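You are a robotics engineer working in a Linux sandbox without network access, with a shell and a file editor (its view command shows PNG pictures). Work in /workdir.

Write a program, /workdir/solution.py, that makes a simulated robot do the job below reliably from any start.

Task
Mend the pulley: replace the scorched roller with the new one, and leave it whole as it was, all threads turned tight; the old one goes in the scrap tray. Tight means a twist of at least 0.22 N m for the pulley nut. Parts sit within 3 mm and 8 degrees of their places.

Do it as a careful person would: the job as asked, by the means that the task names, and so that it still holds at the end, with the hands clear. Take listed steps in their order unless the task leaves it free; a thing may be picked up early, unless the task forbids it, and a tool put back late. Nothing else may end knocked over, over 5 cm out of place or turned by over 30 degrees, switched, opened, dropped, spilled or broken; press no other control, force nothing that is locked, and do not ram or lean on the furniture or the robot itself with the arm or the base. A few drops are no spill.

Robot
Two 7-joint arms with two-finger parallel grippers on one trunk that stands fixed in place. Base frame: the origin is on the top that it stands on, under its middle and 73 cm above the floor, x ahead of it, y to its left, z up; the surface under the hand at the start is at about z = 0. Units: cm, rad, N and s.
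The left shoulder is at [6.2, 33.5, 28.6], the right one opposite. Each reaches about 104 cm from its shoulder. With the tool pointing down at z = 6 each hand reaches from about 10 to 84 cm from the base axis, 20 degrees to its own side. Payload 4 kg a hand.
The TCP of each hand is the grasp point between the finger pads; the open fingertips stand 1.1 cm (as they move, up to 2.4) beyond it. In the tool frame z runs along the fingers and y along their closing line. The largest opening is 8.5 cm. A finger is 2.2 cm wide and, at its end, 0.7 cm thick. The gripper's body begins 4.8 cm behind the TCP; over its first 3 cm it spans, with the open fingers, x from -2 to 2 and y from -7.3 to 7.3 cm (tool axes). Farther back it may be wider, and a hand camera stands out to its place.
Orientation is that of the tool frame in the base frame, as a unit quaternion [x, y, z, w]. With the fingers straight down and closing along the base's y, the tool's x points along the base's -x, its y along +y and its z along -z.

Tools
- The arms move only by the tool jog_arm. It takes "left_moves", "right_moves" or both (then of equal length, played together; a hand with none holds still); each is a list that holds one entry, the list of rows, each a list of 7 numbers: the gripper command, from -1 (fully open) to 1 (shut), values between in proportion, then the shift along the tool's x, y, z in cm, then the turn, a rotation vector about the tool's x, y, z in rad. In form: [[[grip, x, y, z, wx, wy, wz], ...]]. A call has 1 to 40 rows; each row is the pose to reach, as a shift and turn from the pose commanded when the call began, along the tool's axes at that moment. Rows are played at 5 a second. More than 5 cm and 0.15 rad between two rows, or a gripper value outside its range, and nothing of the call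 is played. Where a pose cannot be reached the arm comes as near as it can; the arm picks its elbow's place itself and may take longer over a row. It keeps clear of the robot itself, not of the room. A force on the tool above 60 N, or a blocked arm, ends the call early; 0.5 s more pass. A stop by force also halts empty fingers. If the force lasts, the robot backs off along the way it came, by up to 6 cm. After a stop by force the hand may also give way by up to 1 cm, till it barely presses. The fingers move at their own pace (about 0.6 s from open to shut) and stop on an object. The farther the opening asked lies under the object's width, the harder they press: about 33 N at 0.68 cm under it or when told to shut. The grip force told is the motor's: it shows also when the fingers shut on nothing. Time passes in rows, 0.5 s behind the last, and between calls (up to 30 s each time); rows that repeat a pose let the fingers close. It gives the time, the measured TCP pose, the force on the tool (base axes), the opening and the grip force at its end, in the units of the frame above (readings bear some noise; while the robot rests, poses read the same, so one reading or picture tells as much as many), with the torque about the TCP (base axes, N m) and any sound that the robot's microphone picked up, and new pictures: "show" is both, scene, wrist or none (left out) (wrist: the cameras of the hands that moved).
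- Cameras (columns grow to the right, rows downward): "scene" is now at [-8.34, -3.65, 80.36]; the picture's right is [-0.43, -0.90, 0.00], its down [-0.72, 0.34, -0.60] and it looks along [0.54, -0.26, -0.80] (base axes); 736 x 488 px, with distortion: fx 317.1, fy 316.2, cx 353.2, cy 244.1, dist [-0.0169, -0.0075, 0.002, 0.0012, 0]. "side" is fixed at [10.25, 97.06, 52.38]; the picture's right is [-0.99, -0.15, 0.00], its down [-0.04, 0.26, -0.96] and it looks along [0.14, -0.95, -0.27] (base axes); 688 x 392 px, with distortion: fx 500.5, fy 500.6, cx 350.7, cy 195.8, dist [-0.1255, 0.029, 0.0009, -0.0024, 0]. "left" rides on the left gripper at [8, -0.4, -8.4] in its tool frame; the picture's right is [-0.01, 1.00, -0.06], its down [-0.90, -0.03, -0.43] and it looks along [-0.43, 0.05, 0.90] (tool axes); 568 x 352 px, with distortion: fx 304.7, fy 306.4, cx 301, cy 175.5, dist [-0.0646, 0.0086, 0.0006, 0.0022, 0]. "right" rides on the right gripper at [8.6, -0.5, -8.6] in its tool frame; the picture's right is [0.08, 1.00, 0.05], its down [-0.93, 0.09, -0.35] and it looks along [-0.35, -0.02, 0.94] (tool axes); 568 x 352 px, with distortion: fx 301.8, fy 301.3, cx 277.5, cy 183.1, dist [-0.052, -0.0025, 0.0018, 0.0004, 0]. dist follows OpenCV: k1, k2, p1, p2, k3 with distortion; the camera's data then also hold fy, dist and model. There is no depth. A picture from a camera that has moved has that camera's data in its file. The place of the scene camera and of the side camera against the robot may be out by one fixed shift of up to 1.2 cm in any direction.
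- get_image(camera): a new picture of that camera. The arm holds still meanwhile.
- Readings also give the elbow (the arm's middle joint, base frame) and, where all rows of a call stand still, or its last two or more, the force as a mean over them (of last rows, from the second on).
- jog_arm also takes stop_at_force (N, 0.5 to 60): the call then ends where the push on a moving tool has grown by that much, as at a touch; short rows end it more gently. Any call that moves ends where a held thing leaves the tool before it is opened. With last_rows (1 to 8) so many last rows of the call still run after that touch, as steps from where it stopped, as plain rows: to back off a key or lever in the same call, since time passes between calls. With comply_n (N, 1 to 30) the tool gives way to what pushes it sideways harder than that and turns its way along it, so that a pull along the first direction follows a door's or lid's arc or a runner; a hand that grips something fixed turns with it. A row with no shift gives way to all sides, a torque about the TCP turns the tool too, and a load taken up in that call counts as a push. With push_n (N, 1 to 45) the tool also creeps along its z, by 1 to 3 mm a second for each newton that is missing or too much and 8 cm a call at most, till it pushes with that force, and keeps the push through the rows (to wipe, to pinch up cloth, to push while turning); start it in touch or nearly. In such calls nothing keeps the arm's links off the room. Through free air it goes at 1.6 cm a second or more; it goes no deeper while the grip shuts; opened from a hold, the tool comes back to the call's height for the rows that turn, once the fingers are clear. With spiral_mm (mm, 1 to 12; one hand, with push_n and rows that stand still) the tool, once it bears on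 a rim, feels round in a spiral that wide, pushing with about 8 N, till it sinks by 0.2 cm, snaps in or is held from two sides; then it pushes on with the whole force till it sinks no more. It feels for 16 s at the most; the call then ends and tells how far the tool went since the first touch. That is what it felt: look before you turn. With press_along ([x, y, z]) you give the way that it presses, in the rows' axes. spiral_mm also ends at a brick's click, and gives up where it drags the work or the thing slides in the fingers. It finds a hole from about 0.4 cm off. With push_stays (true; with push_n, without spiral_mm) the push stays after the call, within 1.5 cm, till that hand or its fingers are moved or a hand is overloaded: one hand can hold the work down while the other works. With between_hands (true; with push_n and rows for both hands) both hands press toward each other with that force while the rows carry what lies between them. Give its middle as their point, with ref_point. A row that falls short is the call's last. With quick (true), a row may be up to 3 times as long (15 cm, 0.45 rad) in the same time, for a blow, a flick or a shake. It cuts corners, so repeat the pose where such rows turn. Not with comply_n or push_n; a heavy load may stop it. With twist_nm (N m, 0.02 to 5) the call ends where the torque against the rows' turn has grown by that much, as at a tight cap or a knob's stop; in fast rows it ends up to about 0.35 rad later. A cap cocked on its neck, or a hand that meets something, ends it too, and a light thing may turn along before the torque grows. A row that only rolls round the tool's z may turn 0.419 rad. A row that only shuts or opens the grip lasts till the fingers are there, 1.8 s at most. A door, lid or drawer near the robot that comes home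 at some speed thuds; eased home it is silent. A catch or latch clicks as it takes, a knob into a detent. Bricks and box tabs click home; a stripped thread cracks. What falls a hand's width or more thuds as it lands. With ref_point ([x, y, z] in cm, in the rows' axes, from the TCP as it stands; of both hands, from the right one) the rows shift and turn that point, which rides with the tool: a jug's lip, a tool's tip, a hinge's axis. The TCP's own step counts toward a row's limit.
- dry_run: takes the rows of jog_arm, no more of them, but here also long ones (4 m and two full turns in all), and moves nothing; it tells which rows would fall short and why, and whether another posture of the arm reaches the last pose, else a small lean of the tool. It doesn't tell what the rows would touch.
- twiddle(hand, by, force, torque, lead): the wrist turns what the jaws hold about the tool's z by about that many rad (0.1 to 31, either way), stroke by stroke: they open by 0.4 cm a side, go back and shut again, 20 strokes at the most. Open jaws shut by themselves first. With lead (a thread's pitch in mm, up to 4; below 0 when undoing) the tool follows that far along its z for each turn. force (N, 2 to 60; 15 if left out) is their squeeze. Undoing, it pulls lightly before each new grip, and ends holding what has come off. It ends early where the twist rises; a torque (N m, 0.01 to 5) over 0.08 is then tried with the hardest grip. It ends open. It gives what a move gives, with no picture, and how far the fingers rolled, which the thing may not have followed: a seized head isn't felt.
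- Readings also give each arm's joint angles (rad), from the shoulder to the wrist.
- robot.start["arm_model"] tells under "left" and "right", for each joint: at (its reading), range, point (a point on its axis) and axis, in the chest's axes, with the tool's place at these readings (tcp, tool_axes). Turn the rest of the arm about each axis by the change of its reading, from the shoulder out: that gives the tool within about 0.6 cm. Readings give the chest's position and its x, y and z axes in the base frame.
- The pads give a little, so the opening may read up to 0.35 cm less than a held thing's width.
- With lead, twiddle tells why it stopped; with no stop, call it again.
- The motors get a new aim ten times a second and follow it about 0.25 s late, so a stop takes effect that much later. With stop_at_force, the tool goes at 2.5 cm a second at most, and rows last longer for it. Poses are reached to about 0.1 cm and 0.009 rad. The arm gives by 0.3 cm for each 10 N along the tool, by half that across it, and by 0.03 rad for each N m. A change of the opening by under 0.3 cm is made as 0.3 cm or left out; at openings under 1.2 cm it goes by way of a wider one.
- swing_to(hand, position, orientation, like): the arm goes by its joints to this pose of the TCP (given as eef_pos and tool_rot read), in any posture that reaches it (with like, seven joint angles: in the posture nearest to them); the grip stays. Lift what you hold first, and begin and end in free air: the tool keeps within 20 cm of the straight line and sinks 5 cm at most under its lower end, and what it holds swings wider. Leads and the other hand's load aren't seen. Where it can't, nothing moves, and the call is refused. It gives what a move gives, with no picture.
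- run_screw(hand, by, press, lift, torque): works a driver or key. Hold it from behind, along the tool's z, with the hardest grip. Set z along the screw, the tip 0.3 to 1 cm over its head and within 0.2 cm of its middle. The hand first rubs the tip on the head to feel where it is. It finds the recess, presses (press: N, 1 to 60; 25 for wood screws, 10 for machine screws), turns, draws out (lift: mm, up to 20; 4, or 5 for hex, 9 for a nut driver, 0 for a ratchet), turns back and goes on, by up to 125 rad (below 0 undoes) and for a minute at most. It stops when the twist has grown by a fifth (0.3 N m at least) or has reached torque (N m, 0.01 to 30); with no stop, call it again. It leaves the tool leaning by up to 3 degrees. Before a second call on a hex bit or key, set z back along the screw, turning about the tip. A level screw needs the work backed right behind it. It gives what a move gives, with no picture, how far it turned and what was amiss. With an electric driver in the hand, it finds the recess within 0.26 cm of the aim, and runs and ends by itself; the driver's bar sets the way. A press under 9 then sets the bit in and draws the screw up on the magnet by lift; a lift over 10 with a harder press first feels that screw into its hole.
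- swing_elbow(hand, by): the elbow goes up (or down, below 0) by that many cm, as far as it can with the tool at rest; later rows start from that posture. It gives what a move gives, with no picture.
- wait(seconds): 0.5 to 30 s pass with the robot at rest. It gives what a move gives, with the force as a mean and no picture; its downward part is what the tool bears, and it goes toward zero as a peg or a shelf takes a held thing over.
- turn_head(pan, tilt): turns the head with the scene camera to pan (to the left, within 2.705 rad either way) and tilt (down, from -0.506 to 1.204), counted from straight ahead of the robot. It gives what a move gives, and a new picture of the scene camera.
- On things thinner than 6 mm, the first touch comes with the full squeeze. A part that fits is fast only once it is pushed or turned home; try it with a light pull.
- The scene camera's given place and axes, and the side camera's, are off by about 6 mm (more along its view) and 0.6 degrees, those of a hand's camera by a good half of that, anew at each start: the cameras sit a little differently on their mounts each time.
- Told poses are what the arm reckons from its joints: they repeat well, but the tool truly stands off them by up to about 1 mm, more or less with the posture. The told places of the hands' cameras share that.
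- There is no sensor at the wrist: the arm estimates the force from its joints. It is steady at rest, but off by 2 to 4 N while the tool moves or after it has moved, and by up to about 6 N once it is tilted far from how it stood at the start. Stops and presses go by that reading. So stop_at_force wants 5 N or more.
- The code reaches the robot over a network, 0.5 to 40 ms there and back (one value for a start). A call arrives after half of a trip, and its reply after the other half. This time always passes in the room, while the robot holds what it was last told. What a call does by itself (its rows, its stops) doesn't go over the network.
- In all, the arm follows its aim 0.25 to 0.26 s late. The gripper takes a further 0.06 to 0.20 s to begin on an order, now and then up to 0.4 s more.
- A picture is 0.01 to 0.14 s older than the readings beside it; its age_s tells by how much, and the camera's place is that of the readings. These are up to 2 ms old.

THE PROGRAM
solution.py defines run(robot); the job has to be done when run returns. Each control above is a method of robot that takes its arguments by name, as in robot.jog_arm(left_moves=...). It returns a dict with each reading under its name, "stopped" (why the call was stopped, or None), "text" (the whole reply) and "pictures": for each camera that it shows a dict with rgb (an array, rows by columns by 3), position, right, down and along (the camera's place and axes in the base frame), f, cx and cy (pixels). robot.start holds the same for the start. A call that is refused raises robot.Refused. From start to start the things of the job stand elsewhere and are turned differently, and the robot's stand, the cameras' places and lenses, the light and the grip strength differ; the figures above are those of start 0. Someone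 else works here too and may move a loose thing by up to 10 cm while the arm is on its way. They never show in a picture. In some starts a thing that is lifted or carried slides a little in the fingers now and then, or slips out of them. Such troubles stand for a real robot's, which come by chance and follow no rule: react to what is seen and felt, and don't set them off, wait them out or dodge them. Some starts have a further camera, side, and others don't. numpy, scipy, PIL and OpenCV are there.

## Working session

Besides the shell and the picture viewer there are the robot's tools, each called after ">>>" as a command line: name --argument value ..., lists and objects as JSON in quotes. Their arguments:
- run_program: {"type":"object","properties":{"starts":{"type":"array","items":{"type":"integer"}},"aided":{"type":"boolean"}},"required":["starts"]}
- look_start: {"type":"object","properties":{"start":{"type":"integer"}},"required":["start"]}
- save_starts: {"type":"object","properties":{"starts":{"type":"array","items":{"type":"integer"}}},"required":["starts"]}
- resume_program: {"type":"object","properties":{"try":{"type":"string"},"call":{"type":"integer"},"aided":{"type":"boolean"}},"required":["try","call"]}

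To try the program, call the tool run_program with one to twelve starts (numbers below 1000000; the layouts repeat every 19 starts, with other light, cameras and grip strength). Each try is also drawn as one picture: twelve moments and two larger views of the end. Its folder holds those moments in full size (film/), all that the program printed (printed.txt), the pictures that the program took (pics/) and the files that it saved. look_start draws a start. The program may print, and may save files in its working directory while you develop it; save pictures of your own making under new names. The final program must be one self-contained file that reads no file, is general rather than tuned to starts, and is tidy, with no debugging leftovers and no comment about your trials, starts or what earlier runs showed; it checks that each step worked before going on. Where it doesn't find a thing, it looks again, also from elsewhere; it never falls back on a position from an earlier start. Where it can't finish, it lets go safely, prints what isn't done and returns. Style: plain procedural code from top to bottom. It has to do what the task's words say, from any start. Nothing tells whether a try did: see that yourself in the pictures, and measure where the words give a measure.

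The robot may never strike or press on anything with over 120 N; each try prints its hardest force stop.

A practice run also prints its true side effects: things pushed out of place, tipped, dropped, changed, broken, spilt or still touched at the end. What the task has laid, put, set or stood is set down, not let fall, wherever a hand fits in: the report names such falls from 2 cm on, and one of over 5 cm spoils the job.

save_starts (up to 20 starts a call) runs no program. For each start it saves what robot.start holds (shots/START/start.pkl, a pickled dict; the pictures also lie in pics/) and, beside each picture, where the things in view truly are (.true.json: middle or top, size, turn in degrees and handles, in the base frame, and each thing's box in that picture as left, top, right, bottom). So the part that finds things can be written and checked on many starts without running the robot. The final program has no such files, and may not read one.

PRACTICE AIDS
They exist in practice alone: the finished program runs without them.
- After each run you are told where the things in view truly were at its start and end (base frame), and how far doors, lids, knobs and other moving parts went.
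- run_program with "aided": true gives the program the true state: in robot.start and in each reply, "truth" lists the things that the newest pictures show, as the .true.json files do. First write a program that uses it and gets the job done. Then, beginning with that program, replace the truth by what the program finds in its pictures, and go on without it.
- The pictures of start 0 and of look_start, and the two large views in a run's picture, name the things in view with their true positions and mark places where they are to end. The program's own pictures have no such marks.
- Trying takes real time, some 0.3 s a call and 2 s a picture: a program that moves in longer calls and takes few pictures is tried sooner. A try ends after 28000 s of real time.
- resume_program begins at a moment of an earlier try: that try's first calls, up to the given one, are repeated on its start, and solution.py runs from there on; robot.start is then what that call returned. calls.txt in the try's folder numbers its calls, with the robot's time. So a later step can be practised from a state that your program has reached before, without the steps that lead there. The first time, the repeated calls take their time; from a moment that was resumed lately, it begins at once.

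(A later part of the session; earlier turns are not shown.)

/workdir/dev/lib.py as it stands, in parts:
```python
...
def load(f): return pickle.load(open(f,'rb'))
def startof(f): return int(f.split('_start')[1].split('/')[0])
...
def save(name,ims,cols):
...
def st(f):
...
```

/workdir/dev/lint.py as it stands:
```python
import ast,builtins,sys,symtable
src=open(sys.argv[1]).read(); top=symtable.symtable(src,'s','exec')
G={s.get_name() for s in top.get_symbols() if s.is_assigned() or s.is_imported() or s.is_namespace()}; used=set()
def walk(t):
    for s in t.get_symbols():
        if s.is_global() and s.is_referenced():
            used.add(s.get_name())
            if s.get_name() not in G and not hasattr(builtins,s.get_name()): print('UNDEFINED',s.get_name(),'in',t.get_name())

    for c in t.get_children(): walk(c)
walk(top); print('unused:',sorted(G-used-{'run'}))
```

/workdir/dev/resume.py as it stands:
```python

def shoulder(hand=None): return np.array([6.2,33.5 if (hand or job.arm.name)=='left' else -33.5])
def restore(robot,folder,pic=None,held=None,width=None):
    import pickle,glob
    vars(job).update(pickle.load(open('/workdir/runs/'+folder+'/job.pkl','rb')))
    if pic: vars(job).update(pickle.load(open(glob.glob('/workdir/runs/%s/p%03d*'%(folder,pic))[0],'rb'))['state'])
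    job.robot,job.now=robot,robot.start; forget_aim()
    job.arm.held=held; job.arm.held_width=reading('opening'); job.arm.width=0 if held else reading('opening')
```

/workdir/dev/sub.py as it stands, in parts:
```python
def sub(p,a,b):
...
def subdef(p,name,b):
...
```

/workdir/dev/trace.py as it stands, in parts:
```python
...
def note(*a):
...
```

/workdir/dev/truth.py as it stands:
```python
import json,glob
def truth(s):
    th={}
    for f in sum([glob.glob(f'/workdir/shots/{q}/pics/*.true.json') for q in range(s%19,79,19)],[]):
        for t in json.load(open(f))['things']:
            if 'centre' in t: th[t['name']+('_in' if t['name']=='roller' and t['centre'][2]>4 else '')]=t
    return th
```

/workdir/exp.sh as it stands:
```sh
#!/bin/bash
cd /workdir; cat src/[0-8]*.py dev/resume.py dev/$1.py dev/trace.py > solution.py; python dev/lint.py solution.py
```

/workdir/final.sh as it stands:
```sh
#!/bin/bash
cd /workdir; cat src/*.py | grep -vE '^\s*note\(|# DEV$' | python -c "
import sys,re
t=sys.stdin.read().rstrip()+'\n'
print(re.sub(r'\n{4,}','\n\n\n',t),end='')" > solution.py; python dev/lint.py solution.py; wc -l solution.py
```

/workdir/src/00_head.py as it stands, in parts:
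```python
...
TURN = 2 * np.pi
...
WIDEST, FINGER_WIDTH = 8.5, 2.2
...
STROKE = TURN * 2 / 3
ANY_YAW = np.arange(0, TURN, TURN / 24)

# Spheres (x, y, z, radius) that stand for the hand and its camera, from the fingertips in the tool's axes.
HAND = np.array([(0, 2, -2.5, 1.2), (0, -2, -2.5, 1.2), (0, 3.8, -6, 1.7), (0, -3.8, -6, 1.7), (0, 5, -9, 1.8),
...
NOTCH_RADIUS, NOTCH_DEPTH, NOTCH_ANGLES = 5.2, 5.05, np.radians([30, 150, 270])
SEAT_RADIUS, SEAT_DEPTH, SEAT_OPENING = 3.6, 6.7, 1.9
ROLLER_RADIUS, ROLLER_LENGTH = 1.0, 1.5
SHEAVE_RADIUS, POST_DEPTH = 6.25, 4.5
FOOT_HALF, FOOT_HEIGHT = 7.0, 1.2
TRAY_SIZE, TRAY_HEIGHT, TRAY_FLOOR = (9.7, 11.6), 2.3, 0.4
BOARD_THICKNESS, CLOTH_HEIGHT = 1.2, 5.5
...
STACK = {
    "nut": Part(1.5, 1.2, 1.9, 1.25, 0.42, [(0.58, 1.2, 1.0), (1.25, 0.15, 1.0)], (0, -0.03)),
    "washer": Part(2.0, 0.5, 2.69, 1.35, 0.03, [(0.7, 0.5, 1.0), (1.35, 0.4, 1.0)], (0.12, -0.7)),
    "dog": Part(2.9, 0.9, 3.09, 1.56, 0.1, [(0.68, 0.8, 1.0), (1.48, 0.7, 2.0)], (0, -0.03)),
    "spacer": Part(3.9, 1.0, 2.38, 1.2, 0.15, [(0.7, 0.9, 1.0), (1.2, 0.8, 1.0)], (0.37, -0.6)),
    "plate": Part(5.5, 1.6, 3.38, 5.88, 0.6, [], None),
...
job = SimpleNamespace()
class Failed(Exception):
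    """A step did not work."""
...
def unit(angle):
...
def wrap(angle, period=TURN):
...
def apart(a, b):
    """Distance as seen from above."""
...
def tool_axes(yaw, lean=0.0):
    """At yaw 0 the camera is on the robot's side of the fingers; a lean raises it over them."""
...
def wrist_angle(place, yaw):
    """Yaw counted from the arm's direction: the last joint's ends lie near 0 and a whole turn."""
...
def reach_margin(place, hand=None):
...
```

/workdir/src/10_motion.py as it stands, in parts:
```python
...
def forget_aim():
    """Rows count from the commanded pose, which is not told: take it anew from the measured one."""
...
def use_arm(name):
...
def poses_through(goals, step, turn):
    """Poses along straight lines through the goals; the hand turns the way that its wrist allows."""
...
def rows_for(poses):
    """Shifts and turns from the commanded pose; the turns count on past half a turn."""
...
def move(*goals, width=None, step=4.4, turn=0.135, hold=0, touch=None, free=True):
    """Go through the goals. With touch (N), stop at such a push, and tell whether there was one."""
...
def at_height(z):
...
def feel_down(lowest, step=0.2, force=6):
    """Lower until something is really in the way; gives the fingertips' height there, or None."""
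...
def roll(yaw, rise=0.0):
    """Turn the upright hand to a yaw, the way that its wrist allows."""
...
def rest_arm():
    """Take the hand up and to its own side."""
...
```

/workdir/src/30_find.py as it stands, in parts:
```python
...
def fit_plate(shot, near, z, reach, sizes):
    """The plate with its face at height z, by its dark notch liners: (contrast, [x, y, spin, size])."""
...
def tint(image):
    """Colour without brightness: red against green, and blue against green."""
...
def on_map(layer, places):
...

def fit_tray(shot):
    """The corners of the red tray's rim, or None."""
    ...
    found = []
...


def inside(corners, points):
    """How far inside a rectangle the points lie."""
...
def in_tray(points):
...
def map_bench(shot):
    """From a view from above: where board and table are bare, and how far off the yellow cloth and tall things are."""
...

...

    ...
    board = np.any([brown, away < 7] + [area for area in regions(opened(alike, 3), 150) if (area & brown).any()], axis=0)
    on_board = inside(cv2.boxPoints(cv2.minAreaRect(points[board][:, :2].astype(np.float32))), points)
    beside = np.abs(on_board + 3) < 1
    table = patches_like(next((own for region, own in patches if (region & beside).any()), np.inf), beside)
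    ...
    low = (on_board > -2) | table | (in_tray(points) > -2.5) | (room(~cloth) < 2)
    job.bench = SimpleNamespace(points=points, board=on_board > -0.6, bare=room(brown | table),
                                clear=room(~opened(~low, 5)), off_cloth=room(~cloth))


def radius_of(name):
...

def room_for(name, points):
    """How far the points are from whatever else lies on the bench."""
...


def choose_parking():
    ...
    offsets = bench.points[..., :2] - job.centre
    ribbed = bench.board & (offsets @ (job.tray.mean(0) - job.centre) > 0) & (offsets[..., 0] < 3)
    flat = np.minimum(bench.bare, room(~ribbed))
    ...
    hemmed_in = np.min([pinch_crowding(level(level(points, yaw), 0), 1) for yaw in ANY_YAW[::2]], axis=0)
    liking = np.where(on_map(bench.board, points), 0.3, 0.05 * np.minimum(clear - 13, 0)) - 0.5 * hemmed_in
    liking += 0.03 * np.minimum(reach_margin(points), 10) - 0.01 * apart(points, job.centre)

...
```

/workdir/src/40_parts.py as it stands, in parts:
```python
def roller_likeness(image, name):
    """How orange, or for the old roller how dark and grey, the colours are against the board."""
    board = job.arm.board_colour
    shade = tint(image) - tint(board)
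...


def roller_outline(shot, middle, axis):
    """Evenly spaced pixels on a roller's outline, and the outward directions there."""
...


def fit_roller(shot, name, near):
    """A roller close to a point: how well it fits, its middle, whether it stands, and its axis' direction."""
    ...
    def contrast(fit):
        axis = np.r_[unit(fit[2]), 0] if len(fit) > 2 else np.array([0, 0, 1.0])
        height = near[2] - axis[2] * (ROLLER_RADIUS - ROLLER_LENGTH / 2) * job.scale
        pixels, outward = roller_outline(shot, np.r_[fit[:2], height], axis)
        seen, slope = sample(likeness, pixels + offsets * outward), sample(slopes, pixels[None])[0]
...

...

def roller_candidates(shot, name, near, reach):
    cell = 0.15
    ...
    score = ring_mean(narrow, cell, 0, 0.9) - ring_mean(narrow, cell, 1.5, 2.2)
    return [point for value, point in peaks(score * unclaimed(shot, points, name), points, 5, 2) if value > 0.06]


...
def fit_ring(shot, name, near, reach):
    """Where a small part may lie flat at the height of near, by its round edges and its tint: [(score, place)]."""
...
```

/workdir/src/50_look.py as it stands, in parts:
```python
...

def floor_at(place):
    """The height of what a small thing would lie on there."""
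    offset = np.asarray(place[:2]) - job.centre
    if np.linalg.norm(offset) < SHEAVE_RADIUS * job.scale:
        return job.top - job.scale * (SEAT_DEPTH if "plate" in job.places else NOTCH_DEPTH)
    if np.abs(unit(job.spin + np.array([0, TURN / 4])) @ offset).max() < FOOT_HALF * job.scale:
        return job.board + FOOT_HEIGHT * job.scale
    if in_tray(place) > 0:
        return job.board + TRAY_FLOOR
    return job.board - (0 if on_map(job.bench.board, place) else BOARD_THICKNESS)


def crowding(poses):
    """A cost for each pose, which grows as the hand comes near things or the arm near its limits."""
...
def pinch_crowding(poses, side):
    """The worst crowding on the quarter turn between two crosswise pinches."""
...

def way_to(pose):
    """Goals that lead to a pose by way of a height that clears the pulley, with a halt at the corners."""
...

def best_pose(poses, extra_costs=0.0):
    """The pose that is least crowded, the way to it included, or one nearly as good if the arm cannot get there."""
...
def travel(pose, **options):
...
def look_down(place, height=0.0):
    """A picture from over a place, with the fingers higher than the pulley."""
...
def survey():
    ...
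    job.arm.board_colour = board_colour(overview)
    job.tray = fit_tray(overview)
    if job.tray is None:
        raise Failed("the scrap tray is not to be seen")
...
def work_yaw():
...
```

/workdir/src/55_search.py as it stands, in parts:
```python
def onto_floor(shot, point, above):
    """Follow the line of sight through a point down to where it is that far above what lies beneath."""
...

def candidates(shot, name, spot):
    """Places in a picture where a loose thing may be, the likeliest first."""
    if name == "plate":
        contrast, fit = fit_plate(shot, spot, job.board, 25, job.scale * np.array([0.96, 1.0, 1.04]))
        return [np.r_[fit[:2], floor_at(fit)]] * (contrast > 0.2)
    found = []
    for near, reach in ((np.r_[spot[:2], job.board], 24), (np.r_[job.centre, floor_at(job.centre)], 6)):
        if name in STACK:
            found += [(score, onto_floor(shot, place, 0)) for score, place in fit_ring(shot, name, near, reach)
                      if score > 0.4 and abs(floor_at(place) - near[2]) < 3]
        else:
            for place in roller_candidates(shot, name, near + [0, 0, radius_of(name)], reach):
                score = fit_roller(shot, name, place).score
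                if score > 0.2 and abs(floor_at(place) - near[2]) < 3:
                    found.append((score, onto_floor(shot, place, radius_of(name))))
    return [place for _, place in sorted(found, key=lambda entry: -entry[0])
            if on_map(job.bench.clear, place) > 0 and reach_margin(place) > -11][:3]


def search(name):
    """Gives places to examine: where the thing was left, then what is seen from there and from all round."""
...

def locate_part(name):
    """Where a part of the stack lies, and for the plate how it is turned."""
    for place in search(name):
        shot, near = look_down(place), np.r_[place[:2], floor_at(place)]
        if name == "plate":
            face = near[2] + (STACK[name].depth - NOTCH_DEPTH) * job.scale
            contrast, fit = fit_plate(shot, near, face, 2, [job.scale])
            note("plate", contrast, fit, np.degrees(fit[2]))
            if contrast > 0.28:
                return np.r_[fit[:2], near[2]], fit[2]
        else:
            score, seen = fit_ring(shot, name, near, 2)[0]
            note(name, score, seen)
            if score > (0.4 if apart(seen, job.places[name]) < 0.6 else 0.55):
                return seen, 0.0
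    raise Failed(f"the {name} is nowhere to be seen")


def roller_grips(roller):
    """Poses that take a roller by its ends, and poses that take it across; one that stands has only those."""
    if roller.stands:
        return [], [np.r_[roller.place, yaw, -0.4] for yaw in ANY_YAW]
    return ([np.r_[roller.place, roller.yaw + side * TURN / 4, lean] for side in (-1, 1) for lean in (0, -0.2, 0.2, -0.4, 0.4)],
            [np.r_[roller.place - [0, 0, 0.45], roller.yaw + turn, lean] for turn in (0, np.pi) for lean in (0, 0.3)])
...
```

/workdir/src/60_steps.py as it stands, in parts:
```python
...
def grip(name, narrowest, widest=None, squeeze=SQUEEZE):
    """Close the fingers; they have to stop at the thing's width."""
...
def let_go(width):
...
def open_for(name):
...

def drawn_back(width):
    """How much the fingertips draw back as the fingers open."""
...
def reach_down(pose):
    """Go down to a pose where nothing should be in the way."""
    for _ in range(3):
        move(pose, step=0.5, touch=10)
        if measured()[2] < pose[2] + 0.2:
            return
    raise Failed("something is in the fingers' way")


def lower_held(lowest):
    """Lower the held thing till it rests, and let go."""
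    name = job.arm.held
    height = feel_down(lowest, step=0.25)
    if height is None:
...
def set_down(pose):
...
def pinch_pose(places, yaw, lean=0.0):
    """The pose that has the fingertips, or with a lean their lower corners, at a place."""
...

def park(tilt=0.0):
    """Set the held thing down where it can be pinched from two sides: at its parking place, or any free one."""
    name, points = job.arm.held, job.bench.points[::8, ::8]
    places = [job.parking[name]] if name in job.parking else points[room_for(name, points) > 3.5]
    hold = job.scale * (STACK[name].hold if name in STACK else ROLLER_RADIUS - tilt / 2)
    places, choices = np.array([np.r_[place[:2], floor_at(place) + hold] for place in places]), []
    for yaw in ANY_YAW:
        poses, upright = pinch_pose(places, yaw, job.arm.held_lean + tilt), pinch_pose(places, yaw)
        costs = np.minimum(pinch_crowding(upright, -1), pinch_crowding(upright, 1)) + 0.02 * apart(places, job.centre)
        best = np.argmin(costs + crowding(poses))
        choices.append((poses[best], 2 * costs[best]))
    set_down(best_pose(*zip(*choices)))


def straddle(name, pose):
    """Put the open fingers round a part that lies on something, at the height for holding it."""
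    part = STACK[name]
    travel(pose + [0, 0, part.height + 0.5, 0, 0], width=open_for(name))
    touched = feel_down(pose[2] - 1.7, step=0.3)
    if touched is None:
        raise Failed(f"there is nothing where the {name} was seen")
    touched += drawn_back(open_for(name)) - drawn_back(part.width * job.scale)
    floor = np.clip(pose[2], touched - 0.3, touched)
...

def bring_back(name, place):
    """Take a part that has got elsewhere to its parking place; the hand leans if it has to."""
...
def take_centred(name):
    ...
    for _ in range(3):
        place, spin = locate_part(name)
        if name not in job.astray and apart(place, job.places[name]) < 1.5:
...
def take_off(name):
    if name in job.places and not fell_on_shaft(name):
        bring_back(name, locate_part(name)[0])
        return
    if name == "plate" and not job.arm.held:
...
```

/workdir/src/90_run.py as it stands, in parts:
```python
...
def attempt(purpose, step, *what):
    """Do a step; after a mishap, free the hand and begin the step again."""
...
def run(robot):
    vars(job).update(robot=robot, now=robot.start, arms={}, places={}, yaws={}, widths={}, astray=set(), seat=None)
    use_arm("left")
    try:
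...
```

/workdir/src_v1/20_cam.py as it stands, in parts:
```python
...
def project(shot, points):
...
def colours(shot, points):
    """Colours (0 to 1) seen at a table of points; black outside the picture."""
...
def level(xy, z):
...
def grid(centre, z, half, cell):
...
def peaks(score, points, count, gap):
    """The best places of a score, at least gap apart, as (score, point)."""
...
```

```bash
cd /workdir && mkdir -p best && cp solution.py best/sol_034.py && cp -r src best/src_034; ls runs/034_start100 runs/034_start100/pics; tail -45 runs/034_start100/calls.txt | cut -c1-150
```

```text
runs/034_start100:
calls.txt
film
film.png
pics
printed.txt
solution.py

runs/034_start100/pics:
000_left.json
000_left.png
000_right.json
000_right.png
000_scene.json
000_scene.png
000_side.json
000_side.png
006_left.json
006_left.png
009_left.json
009_left.png
012_left.json
012_left.png
028_left.json
028_left.png
030_left.json
030_left.png
032_left.json
032_left.png
034_left.json
034_left.png
116_left.json
116_left.png
121_left.json
121_left.png
140_left.json
140_left.png
144_left.json
144_left.png
163_left.json
163_left.png
167_left.json
167_left.png
107 165.9 s dry_run
108 169.1 s jog_arm
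109 170.2 s jog_arm
110 171.3 s jog_arm
111 172.2 s jog_arm
112 172.3 s dry_run
113 172.3 s dry_run
114 175.6 s jog_arm
115 175.6 s get_image
116 176.8 s dry_run
117 176.8 s dry_run
118 178.5 s jog_arm
119 178.6 s get_image
120 178.7 s dry_run
121 178.7 s dry_run
122 180.8 s jog_arm
123 183.1 s jog_arm
124 184.1 s jog_arm
125 184.8 s jog_arm
126 186.4 s jog_arm
127 187.4 s jog_arm
128 187.4 s dry_run
129 190.5 s jog_arm
130 191.6 s jog_arm
131 192.6 s jog_arm
132 193.5 s jog_arm
133 193.5 s dry_run
134 193.5 s dry_run
135 196.9 s jog_arm
136 196.9 s get_image
137 198.2 s dry_run
138 198.2 s dry_run
139 199.3 s jog_arm
140 199.3 s get_image
141 199.4 s dry_run
142 199.4 s dry_run
143 201.6 s jog_arm
144 203.8 s jog_arm
145 204.7 s jog_arm
146 205.4 s jog_arm
147 207.0 s jog_arm
148 208.2 s jog_arm
149 210.5 s jog_arm
150 210.5 s dry_run
151 213.6 s jog_arm
```

```bash
cd /workdir && python -c "
import cv2,numpy as np
ims=[cv2.imread('runs/034_start100/pics/%s_left.png'%n) for n in ('116','121','144','167')]
cv2.imwrite('v/a.png',np.vstack([np.hstack(ims[:2]),np.hstack(ims[2:])]))"; sed -n 70,106p runs/034_start100/calls.txt | tr '\n' ';'
```

```text
70 118.1 s jog_arm;71 119.2 s jog_arm;72 122.9 s jog_arm;73 123.8 s jog_arm;74 124.5 s jog_arm;75 126.5 s jog_arm;76 130.3 s jog_arm;77 131.1 s jog_arm;78 132.8 s jog_arm;79 136.5 s jog_arm;80 137.4 s jog_arm;81 138.1 s jog_arm;82 139.3 s jog_arm;83 139.4 s dry_run;84 139.4 s dry_run;85 141.3 s jog_arm;86 141.4 s dry_run;87 147.9 s jog_arm;88 149.0 s jog_arm;89 150.0 s jog_arm;90 150.9 s jog_arm;91 150.9 s dry_run;92 150.9 s dry_run;93 154.2 s jog_arm;94 154.2 s get_image;95 155.5 s dry_run;96 155.5 s dry_run;97 157.2 s jog_arm;98 157.2 s get_image;99 157.3 s dry_run;100 157.4 s dry_run;101 159.5 s jog_arm;102 161.7 s jog_arm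;103 162.6 s jog_arm;104 163.3 s jog_arm;105 165.0 s jog_arm;106 165.9 s jog_arm;
```

View /workdir/v/a.png

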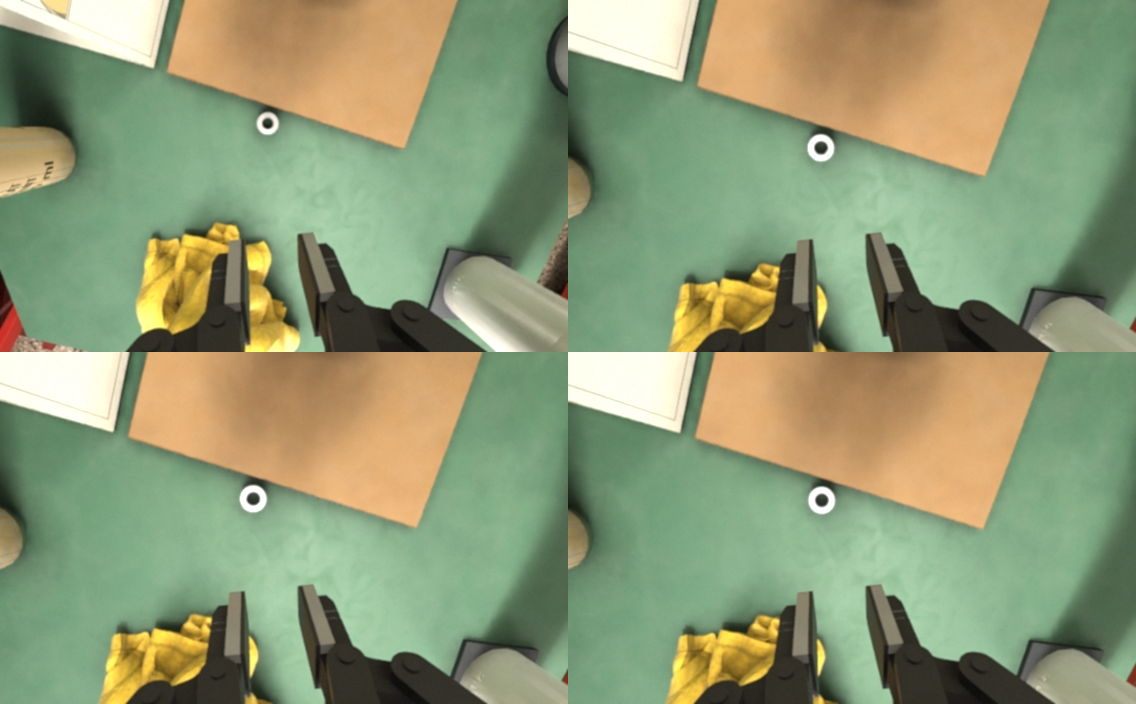

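```bash
cd /workdir && cat > dev/t9.py <<'E'
exec(open('dev/lib.py').read())
ims=[]
for f in sorted(glob.glob('runs/03*/p*take_off*')):
    s=st(f)
    if s['held']!='dog': continue
    p=s['pose'][:3]+[0,0,0.8*job.scale]
    c=project(s,p).astype(int)
    ims.append(cv2.resize(s['rgb'][c[1]-45:c[1]+45,c[0]-50:c[0]+50],None,fx=1.5,fy=1.5,interpolation=cv2.INTER_CUBIC))
print(len(ims)); save('v/a.png',ims[:32],8)
E
python dev/t9.py
```

```text
34
```

View /workdir/v/a.png

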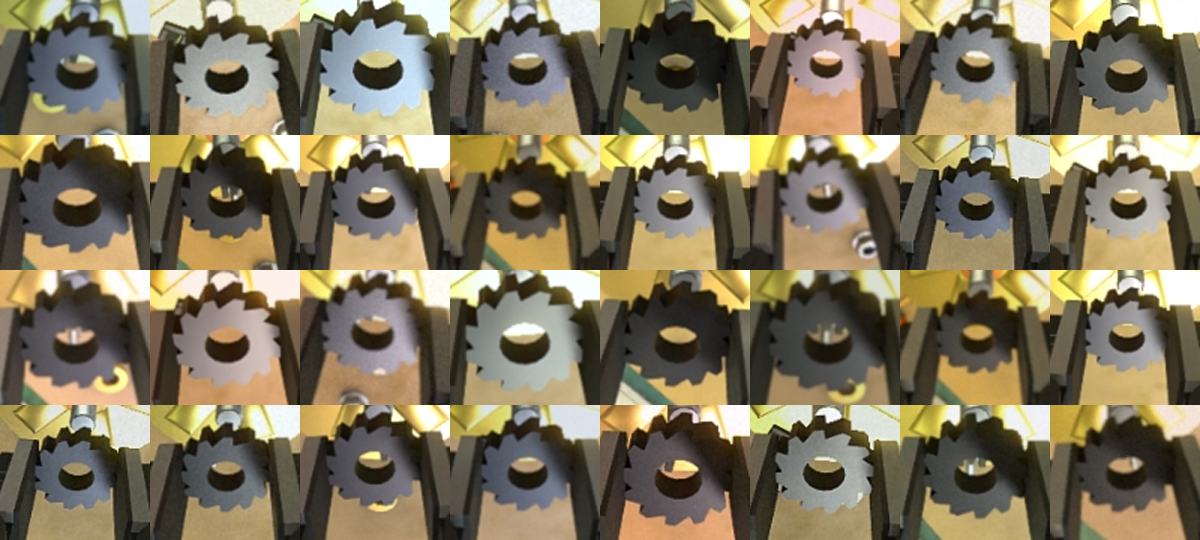

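```bash
cd /workdir && cat > dev/t10.py <<'E'
exec(open('dev/lib.py').read())
ims=[]
for r in sys.argv[1:]:
    f=sorted(glob.glob('runs/%s/p*'%r))[4]; st(f); s=job.overview
    pts=grid(job.centre,job.board+0.6,27,0.15); im=colours(s,pts).copy()
    h=np.array([[floor_at(p) for p in row] for row in pts])
    e=(np.abs(np.diff(h,axis=0,prepend=h[:1]))+np.abs(np.diff(h,axis=1,prepend=h[:,:1])))>0.1
    im[e]=(0,0,1); ims.append(im); print(r,np.degrees(job.spin))
save('v/a.png',ims,3)
E
python dev/t10.py 033_start84 033_start80 033_start81
```

```text
033_start84 13.631082013606502
033_start80 24.40972044843041
033_start81 42.43151996933241
```

View /workdir/v/a.png

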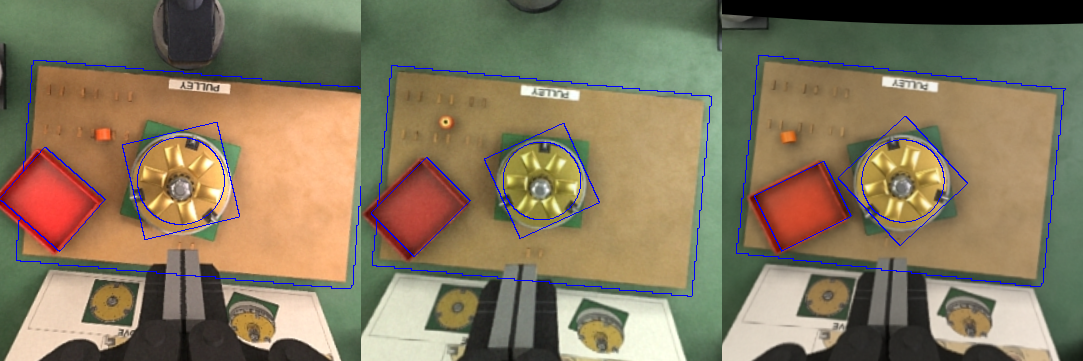

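```bash
cd /workdir && cat > /tmp/ed.py <<'E'
exec(open('dev/sub.py').read())
sub('00_head.py','ANY_YAW = np.arange(0, TURN, TURN / 24)\n','ANY_YAW = np.arange(0, TURN, TURN / 24)\nBACK_LEAN = -0.45           # from here the hand can lean a quarter turn forward and stay off the bench\n')
# ---- foot, board, room
sub('30_find.py','''def fit_tray(shot):''','''def foot_corners(turn, inset=0.0):
    return job.centre + (np.sqrt(2) * FOOT_HALF * job.scale - inset) * unit(turn + np.arange(1, 8, 2) * TURN / 8)


def fit_foot(shot):
    """The corners of the pulley's green foot, which is square with one of the plate's three positions."""
    def redness(turn):
        return tint(colours(shot, level([foot_corners(turn, 1.0)], job.board + FOOT_HEIGHT)))[..., 0].mean()

    return foot_corners(min(job.spin + np.arange(3) * TURN / 3, key=redness))


def fit_tray(shot):''')
sub('30_find.py','''    on_board = inside(cv2.boxPoints(cv2.minAreaRect(points[board][:, :2].astype(np.float32))), points)
''','''    corners = cv2.boxPoints(cv2.minAreaRect(points[board][:, :2].astype(np.float32)))
    on_board = inside(corners, points)
''')
sub('30_find.py','board=on_board > -0.6,','board=corners,')
sub('30_find.py','''    ribbed = bench.board & (offsets @''','''    ribbed = (inside(bench.board, bench.points) > -0.6) & (offsets @''')
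sub('30_find.py','np.where(on_map(bench.board, points), 0.3,','np.where(inside(bench.board, points) > 0, 0.3,')
subdef('30_find.py','room_for','''
def room_for(name, points, floor):
    """How far the points are from whatever else stands higher than the floor."""
    away = apart(points, job.centre)
    things = [(-inside(job.bench.board, points), job.board), (-inside(job.foot, points), job.board + FOOT_HEIGHT),
              (np.abs(in_tray(points)), job.board + TRAY_HEIGHT), (away - 1.7 * job.scale, job.top),
              (away - SHEAVE_RADIUS * job.scale, job.top - SEAT_DEPTH * job.scale)]
    things += [(apart(points, place) - radius_of(other), place[2] + 1) for other, place in job.places.items()
               if other != name]
    return np.min([gap for gap, top in things if top > floor + 0.5], axis=0)
''')
subdef('50_look.py','floor_at','''
def floor_at(place):
    """The height of what a small thing would lie on there."""
    if apart(place, job.centre) < SHEAVE_RADIUS * job.scale:
        return job.top - job.scale * (SEAT_DEPTH if "plate" in job.places else NOTCH_DEPTH)
    if inside(job.foot, place) > 0:
        return job.board + FOOT_HEIGHT * job.scale
    if in_tray(place) > 0:
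        return job.board + TRAY_FLOOR
    return job.board - (0 if inside(job.bench.board, place) > -0.4 else BOARD_THICKNESS)
''')
sub('50_look.py','    job.tray = fit_tray(overview)\n','    job.foot, job.tray = fit_foot(overview), fit_tray(overview)\n')
sub('50_look.py','''def way_to(pose):''','''def finger_crowding(name, poses, width):
    """A cost for each pose: of things that are near its open fingertips, and of like poses that have missed."""
    poses = np.array(poses)
    spots = np.add.outer(FINGER_WIDTH * np.array([-0.5, 0, 0.5]), 1j * np.array([width / 2, width / 2 + 0.8])).ravel()
    spots = np.outer(np.exp(1j * poses[:, 3]), np.r_[spots, -spots])
    gaps = room_for(name, poses[:, None, :2] + np.stack([spots.real, spots.imag], -1), floor_at(poses.mean(0)))
    missed = [(apart(poses, miss) < 1.5) * np.cos(poses[:, 3] - miss[3]) ** 8 for miss in job.misses]
    return 20 * np.maximum(1 - gaps.min(1), 0) ** 2 + 20 * np.sum(missed, axis=0)


def way_to(pose):''')
# ---- cylinders
sub('40_parts.py','''    """How orange, or for the old roller how dark and grey, the colours are against the board."""
''','''    """How orange the colours are; for the old roller how dark and grey; for other parts how unlike the ground."""
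    if name in STACK:
        ground = cv2.medianBlur((255 * image).astype(np.uint8), 61) / 255
        return np.clip(np.linalg.norm(np.log((image + 0.08) / (ground + 0.08)), axis=-1) - 0.1, 0, 0.5)
''')
subdef('40_parts.py','roller_outline','''
def size_of(name):
    """A round thing's radius and length."""
    return radius_of(name), job.scale * (STACK[name].height if name in STACK else ROLLER_LENGTH)


def roller_outline(shot, name, middle, axis):
    """Evenly spaced pixels on a round thing's outline, and the outward directions there."""
    across, (radius, length) = np.cross(axis, [0.6, 0, 0.8]), size_of(name)
    across /= np.linalg.norm(across)
    rim = radius * unit(np.linspace(0, TURN, 32, endpoint=False)) @ [across, np.cross(axis, across)]
    ends = [middle + rim + end * length * axis for end in (-0.5, 0.5)]
    corners = cv2.convexHull(project(shot, np.vstack(ends)).astype(np.float32))[:, 0] @ [1, 1j]
    corners = np.r_[corners, corners[0]]
    way = np.r_[0, np.cumsum(np.abs(np.diff(corners)))]
    pixels = np.interp(np.linspace(0, way[-1], 96, endpoint=False), way, corners)
    outward = -1j * (np.roll(pixels, -1) - np.roll(pixels, 1))
    return pixels, outward / np.abs(outward)
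''')
sub('40_parts.py','''        height = near[2] - axis[2] * (ROLLER_RADIUS - ROLLER_LENGTH / 2) * job.scale
        pixels, outward = roller_outline(shot, np.r_[fit[:2], height], axis)''','''        height = near[2] - axis[2] * np.dot(size_of(name), [1, -0.5])
        pixels, outward = roller_outline(shot, name, np.r_[fit[:2], height], axis)''')
open('src/40_parts.py','a').write('''def tooth_slant(shot, place):
    """Which way the dog's twelve saw teeth point: above 0 as they did on the shaft."""
    angles, radii = np.arange(144) * TURN / 144, np.linspace(1.15, 1.6, 10) * job.scale
    seen = colours(shot, level(place[:2] + radii[:, None, None] * unit(angles), place[2] + 0.85 * job.scale))
    waves = np.einsum("rac,a->rc", np.log(seen + 0.08), np.exp(-12j * angles))
    return np.angle((waves[3:] * waves[:-3].conj()).sum())


''')
# ---- search
subdef('55_search.py','candidates','''
def candidates(shot, name, spot):
    """Places in a picture where a loose thing may be, the likeliest first."""
    if name == "plate":
        contrast, fit = fit_plate(shot, spot, job.board, 25, job.scale * np.array([0.96, 1.0, 1.04]))
        return [np.r_[fit[:2], floor_at(fit)]] * (contrast > 0.2)
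    found = []
    for near, reach in ((np.r_[spot[:2], job.board], 24), (np.r_[job.centre, floor_at(job.centre)], 6)):
        if name in STACK:
            found += [(score, onto_floor(shot, place, 0)) for score, place in fit_ring(shot, name, near, reach)
                      if score > 0.4 and abs(floor_at(place) - near[2]) < 3]
        for place in roller_candidates(shot, name, near + [0, 0, radius_of(name)], reach):
            score = fit_roller(shot, name, place).score
            if score > 0.2 and abs(floor_at(place) - near[2]) < 3:
                found.append((score, onto_floor(shot, place, radius_of(name))))
    return [place for _, place in sorted(found, key=lambda entry: -entry[0])
            if on_map(job.bench.clear, place) > 0 and reach_margin(place) > -11][:3]
''')
sub('40_parts.py','''    return [point for value, point in peaks(score * unclaimed''','''    if name in STACK:
        score *= (on_map(job.bench.bare, points) > 0) | (in_tray(points) > 1)
    return [point for value, point in peaks(score * unclaimed''')
subdef('55_search.py','locate_part','''
def locate_part(name):
    """Where a part of the stack lies, how it is turned, and whether it is on its edge."""
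    for place in search(name):
        shot, near = look_down(place), np.r_[place[:2], floor_at(place)]
        if name == "plate":
            face = near[2] + (STACK[name].depth - NOTCH_DEPTH) * job.scale
            contrast, fit = fit_plate(shot, near, face, 2, [job.scale])
            note("plate", contrast, fit, np.degrees(fit[2]))
            if contrast > 0.28:
                return np.r_[fit[:2], near[2]], fit[2], False
            continue
        score, seen = fit_ring(shot, name, near, 2)[0]
        note(name, score, seen)
        if score > (0.4 if apart(seen, job.places[name]) < 0.6 else 0.55):
            return seen, 0.0, False
        for seen in roller_candidates(shot, name, near + [0, 0, radius_of(name)], 1)[:1]:
            fit = fit_roller(shot, name, seen)
            note(name, fit)
            if fit.score > 0.37:
                return np.r_[fit.place[:2], near[2]], fit.yaw, not fit.stands
    raise Failed(f"the {name} is nowhere to be seen")
''')
# ---- handling
subdef('60_steps.py','park','''
def park(tilt=0.0):
    """Set the held thing down where it can be pinched from two sides: at its parking place, or any free one."""
    name, points = job.arm.held, job.bench.points[::8, ::8]
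    if name in job.parking and not tilt:
        places, hold = [job.parking[name]], STACK[name].hold * job.scale
    else:
        free = np.minimum(on_map(job.bench.bare, points), room_for(name, points, job.board)) > 3.5
        places, hold = points[free], radius_of(name) - 0.7 * np.sin(tilt)
    places, choices = np.array([np.r_[place[:2], floor_at(place) + hold] for place in places]), []
    for yaw in ANY_YAW:
        before, after = (pinch_pose(places, yaw, job.arm.held_lean + more) for more in (0, tilt))
        costs = np.min([pinch_crowding(pinch_pose(places, yaw), side) for side in (-1, 1)], axis=0)
        costs += 0.02 * apart(places, job.centre) + tilt * (job.board - places[:, 2] + (name in STACK) * crowding(before))
        best = np.argmin(costs + crowding(after))
        choices.append((after[best], 2 * costs[best]))
    set_down(best_pose(*zip(*choices)))
''')
subdef('60_steps.py','bring_back','''
def pick_up(name, place, leans):
    """Grip a part that lies flat, either side up, from where there is room; the hand leans if it has to."""
    part = STACK[name]
    widest = part.width if name == "plate" else 2 * part.radius
    poses = [pinch_pose(place + [0, 0, 0.3], yaw, lean) for yaw in ANY_YAW for lean in leans]
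    pose = best_pose(poses, finger_crowding(name, poses, widest * job.scale + 1.1) + [5 * abs(p[4]) for p in poses])
    job.misses.append(pose)
    straddle(name, pose, widest * job.scale + 1.1)
    grip(name, part.width, widest)
    job.misses.clear()


def tip_over(name):
    """Grip a part across its rim and set it down a quarter turn further on."""
    grip(name, STACK[name].width, 2 * STACK[name].radius)
    park(tilt=TURN / 4)
    job.astray.add(name)


def upside_down(name, place):
    """The dog shows it by its teeth, the nut by having its flange where the flats should be felt."""
    if name == "dog":
        shot = look_down(place, -11)
        note("slant", tooth_slant(shot, fit_ring(shot, name, place, 0.6)[0][1]))
        return tooth_slant(shot, fit_ring(shot, name, place, 0.6)[0][1]) < 0
    if name == "nut":
        pick_up(name, place, [0.0])
        let_go(open_for(name))
        return job.arm.held_width > 2.35 * job.scale
    return False


def turn_over(name, place):
    """Two quarter turns; in between, the part stands on its edge while the open hand leans back round it."""
    pick_up(name, place, [BACK_LEAN])
    middle = (place + [0, 0, size_of(name)[1] / 2] - job.arm.goal[:3]) @ tool_axes(*job.arm.goal[3:])
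    tip_over(name)
    pose = job.arm.goal
    middle = pose[:3] + tool_axes(*pose[3:]) @ middle
    move(at_height(pose[2] + 0.4), [*middle[:2], pose[2] + 0.4, pose[3], BACK_LEAN])
    reach_down(at_height(middle[2] - 0.55))
    tip_over(name)


def put_right(name):
    """See to it that a part lies right side up at its parking place; gives its place and turn."""
    for _ in range(8):
        place, turn, on_edge = locate_part(name)
        if on_edge:
            middle = place + [0, 0, radius_of(name) - 0.45]
            pose = best_pose([np.r_[middle, turn + side, BACK_LEAN] for side in (0, np.pi)])
            travel(pose + [0, 0, 3, 0, 0], width=2 * radius_of(name) + 1.3)
            feel_down(pose[2], step=0.4)
            tip_over(name)
        elif name in job.astray or apart(place, job.parking[name]) > 1.5:
            job.tumbled.add(name)
            pick_up(name, place, [0.0, -0.2, 0.2, -0.4, 0.4])
            park()
        elif name in job.tumbled and upside_down(name, place):
            turn_over(name, place)
        else:
            job.tumbled.discard(name)
            return place, turn
    raise Failed(f"the {name} does not stay as it is put")
''')
sub('60_steps.py','''    for _ in range(3):
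        place, spin = locate_part(name)
        if name not in job.astray and apart(place, job.places[name]) < 1.5:
            break
        bring_back(name, place)
    else:
        raise Failed(f"the {name} does not stay where it is put")
    yaw = job.yaws[name]
    straddle(name, best_pose([pinch_pose(place, yaw + side * TURN / 4) for side in (-1, 1)],
                             [2 * pinch_crowding(pinch_pose(place, yaw), side) for side in (-1, 1)]))
''','''    place, spin = put_right(name)
    yaw = job.yaws[name]
    straddle(name, best_pose([pinch_pose(place, yaw + side * TURN / 4) for side in (-1, 1)],
                             [2 * pinch_crowding(pinch_pose(place, yaw), side) for side in (-1, 1)]), open_for(name))
''')
sub('60_steps.py','def straddle(name, pose):','def straddle(name, pose, width):')
sub('60_steps.py','''0, 0], width=open_for(name))
    touched''','''0, 0], width=width)
    touched''')
sub('60_steps.py','drawn_back(open_for(name))','drawn_back(width)')
sub('60_steps.py','        bring_back(name, locate_part(name)[0])\n','        put_right(name)\n')
sub('90_run.py','widths={}, astray=set(), seat=None)','widths={},\n                     astray=set(), tumbled=set(), misses=[], seat=None)')
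E
python /tmp/ed.py && cat > dev/h1.py <<'E'

# practice harness: let parts go in mid-air and practise picking them up again
def let_fall(name,rng):
    move(at_height(job.top+3))
    a=job.arm.goal.copy(); b=np.r_[job.centre,job.top+3,work_yaw(),0]
    if rng.random()<0.5: move(b); a,b=b,a
    poses=poses_through([b],4.4,0.135); j=int(rng.integers(0,max(1,len(poses)-1))); poses=(poses+[poses[-1]]*2)[:j+3]
    g=[1-2*job.arm.width/WIDEST]*j+[1-2*(job.arm.held_width+1.5)/WIDEST]*3
    job.now=job.robot.jog_arm(**{job.arm.name+'_moves':[[np.r_[x,r].tolist() for x,r in zip(g,rows_for(poses))]]})
    job.arm.width=job.arm.held_width+1.5; job.arm.held=None; forget_aim()
    job.places[name]=job.arm.goal[:3].copy(); job.astray.add(name)
TRUE={'nut':'pulley nut','washer':'thrust washer','dog':'starter dog','spacer':'bronze spacer','plate':'ramp plate'}
def run(robot):
    vars(job).update(robot=robot, now=robot.start, arms={}, places={}, yaws={}, widths={}, astray=set(), tumbled=set(), misses=[], seat=None)
    use_arm("left"); rng=np.random.default_rng(int(abs(robot.start['left_eef_pos'][0])*100))
    attempt("find the pulley", survey)
    for name,n in (('nut',2),('washer',1),('dog',2),('spacer',2)):
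        try: attempt("take off", take_off, name)
        except Failed: return
        for i in range(n):
            try:
                if not i: place=attempt('check',put_right,name)[0]
                pick_up(name,place,[0.0]); let_fall(name,rng); note('DROP',name)
                place=attempt('recover',put_right,name)[0]; note('BACK',name)
            except Failed as e:
                note('LOST',name,e); job.misses.clear(); break
    rest_arm()
E
./exp.sh h1; sed -i 's/^cd \/workdir; cat src\/\[0-8\]\*.py dev\/resume.py/cd \/workdir; cat src\/*.py dev\/resume.py/' exp.sh; ./exp.sh h1
```

```text
UNDEFINED attempt in run
unused: ['TRUE', '_N', 'put_on', 'refine_scale', 'restore', 'scrap_old_roller', 'seat_new_roller', 'start_nut', 'tighten_nut']
unused: ['TRUE', '_N', 'restore']
```

```bash
cd /workdir; cat > dev/t11.py <<'E'
exec(open('dev/lib.py').read())
import time
def best_pose(poses,extra=0):
    c=crowding(poses)+np.ravel(extra); i=c.argmin(); print('cost %.1f+%.1f'%(crowding(poses[i])[0],np.ravel(extra)[i]),np.round(poses[i][:2]-job.centre),'yaw %.0f wrist %.0f'%(np.degrees(poses[i][3]),np.degrees(wrist_angle(poses[i],poses[i][3]))),end=' ')
def set_down(p): pass
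seen=set()
for r in sorted(glob.glob('runs/03[23]_*'))[::-1]:
    n=startof(r+'/')
    if n%19 in seen: continue
    fs=[f for f in sorted(glob.glob(r+'/p*take_off*')) if load(f)['held']=='dog']
    if not fs: continue
    seen.add(n%19); st(fs[0]); s=job.overview; job.foot=fit_foot(s); map_bench(s)
    d=job.foot[1]-job.foot[0]; t=[x for x in load(fs[0])['truth'] if x['name']=='ramp plate']
    print(n%19,'foot %.0f'%wrap(np.degrees(np.arctan2(d[1],d[0]))-t[0]['yaw'],90) if t else '',end=' ')
    job.arm.held='dog'; job.arm.held_lean=BACK_LEAN; t0=time.time(); park(TURN/4); print('%.1fs'%(time.time()-t0))
E
python dev/t11.py
```

```text
4 foot -1 cost 0.0+-1.7 [-2. 18.] yaw 60 wrist 94 0.3s
17 foot -0 cost 0.9+18.7 [ 8. 34.] yaw 255 wrist 238 0.3s
12 foot 0 cost 0.0+-2.2 [-0. 18.] yaw 45 wrist 81 0.4s
10 foot 1 cost 0.2+-2.5 [-6. 14.] yaw 60 wrist 110 0.4s
9 foot -1 cost 0.1+-1.4 [-2. 16.] yaw 30 wrist 57 0.3s
8 foot -0 cost 1.9+2.4 [ 6. 22.] yaw 225 wrist 254 0.2s
6 foot 0 cost 0.0+-1.8 [ 2. 20.] yaw 30 wrist 74 0.3s
5 foot 0 cost 0.0+-2.1 [-10.  10.] yaw 60 wrist 119 0.3s
7 foot -0 cost 0.0+-2.0 [-0. 14.] yaw 45 wrist 82 0.3s
2 foot -0 cost 0.4+-1.9 [-0. 14.] yaw 45 wrist 86 0.4s
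18 foot -0 cost 0.0+-2.4 [-8. 12.] yaw 45 wrist 100 0.3s
15 foot -1 cost 0.0+-2.3 [ 2. 18.] yaw 45 wrist 74 0.3s
13 foot -1 cost 0.2+-1.7 [-4. 14.] yaw 60 wrist 74 0.3s
11 foot -0 cost 0.0+-2.3 [-0. 16.] yaw 45 wrist 75 0.4s
0 foot 0 cost 0.5+-2.1 [ 2. 18.] yaw 30 wrist 72 0.4s
```

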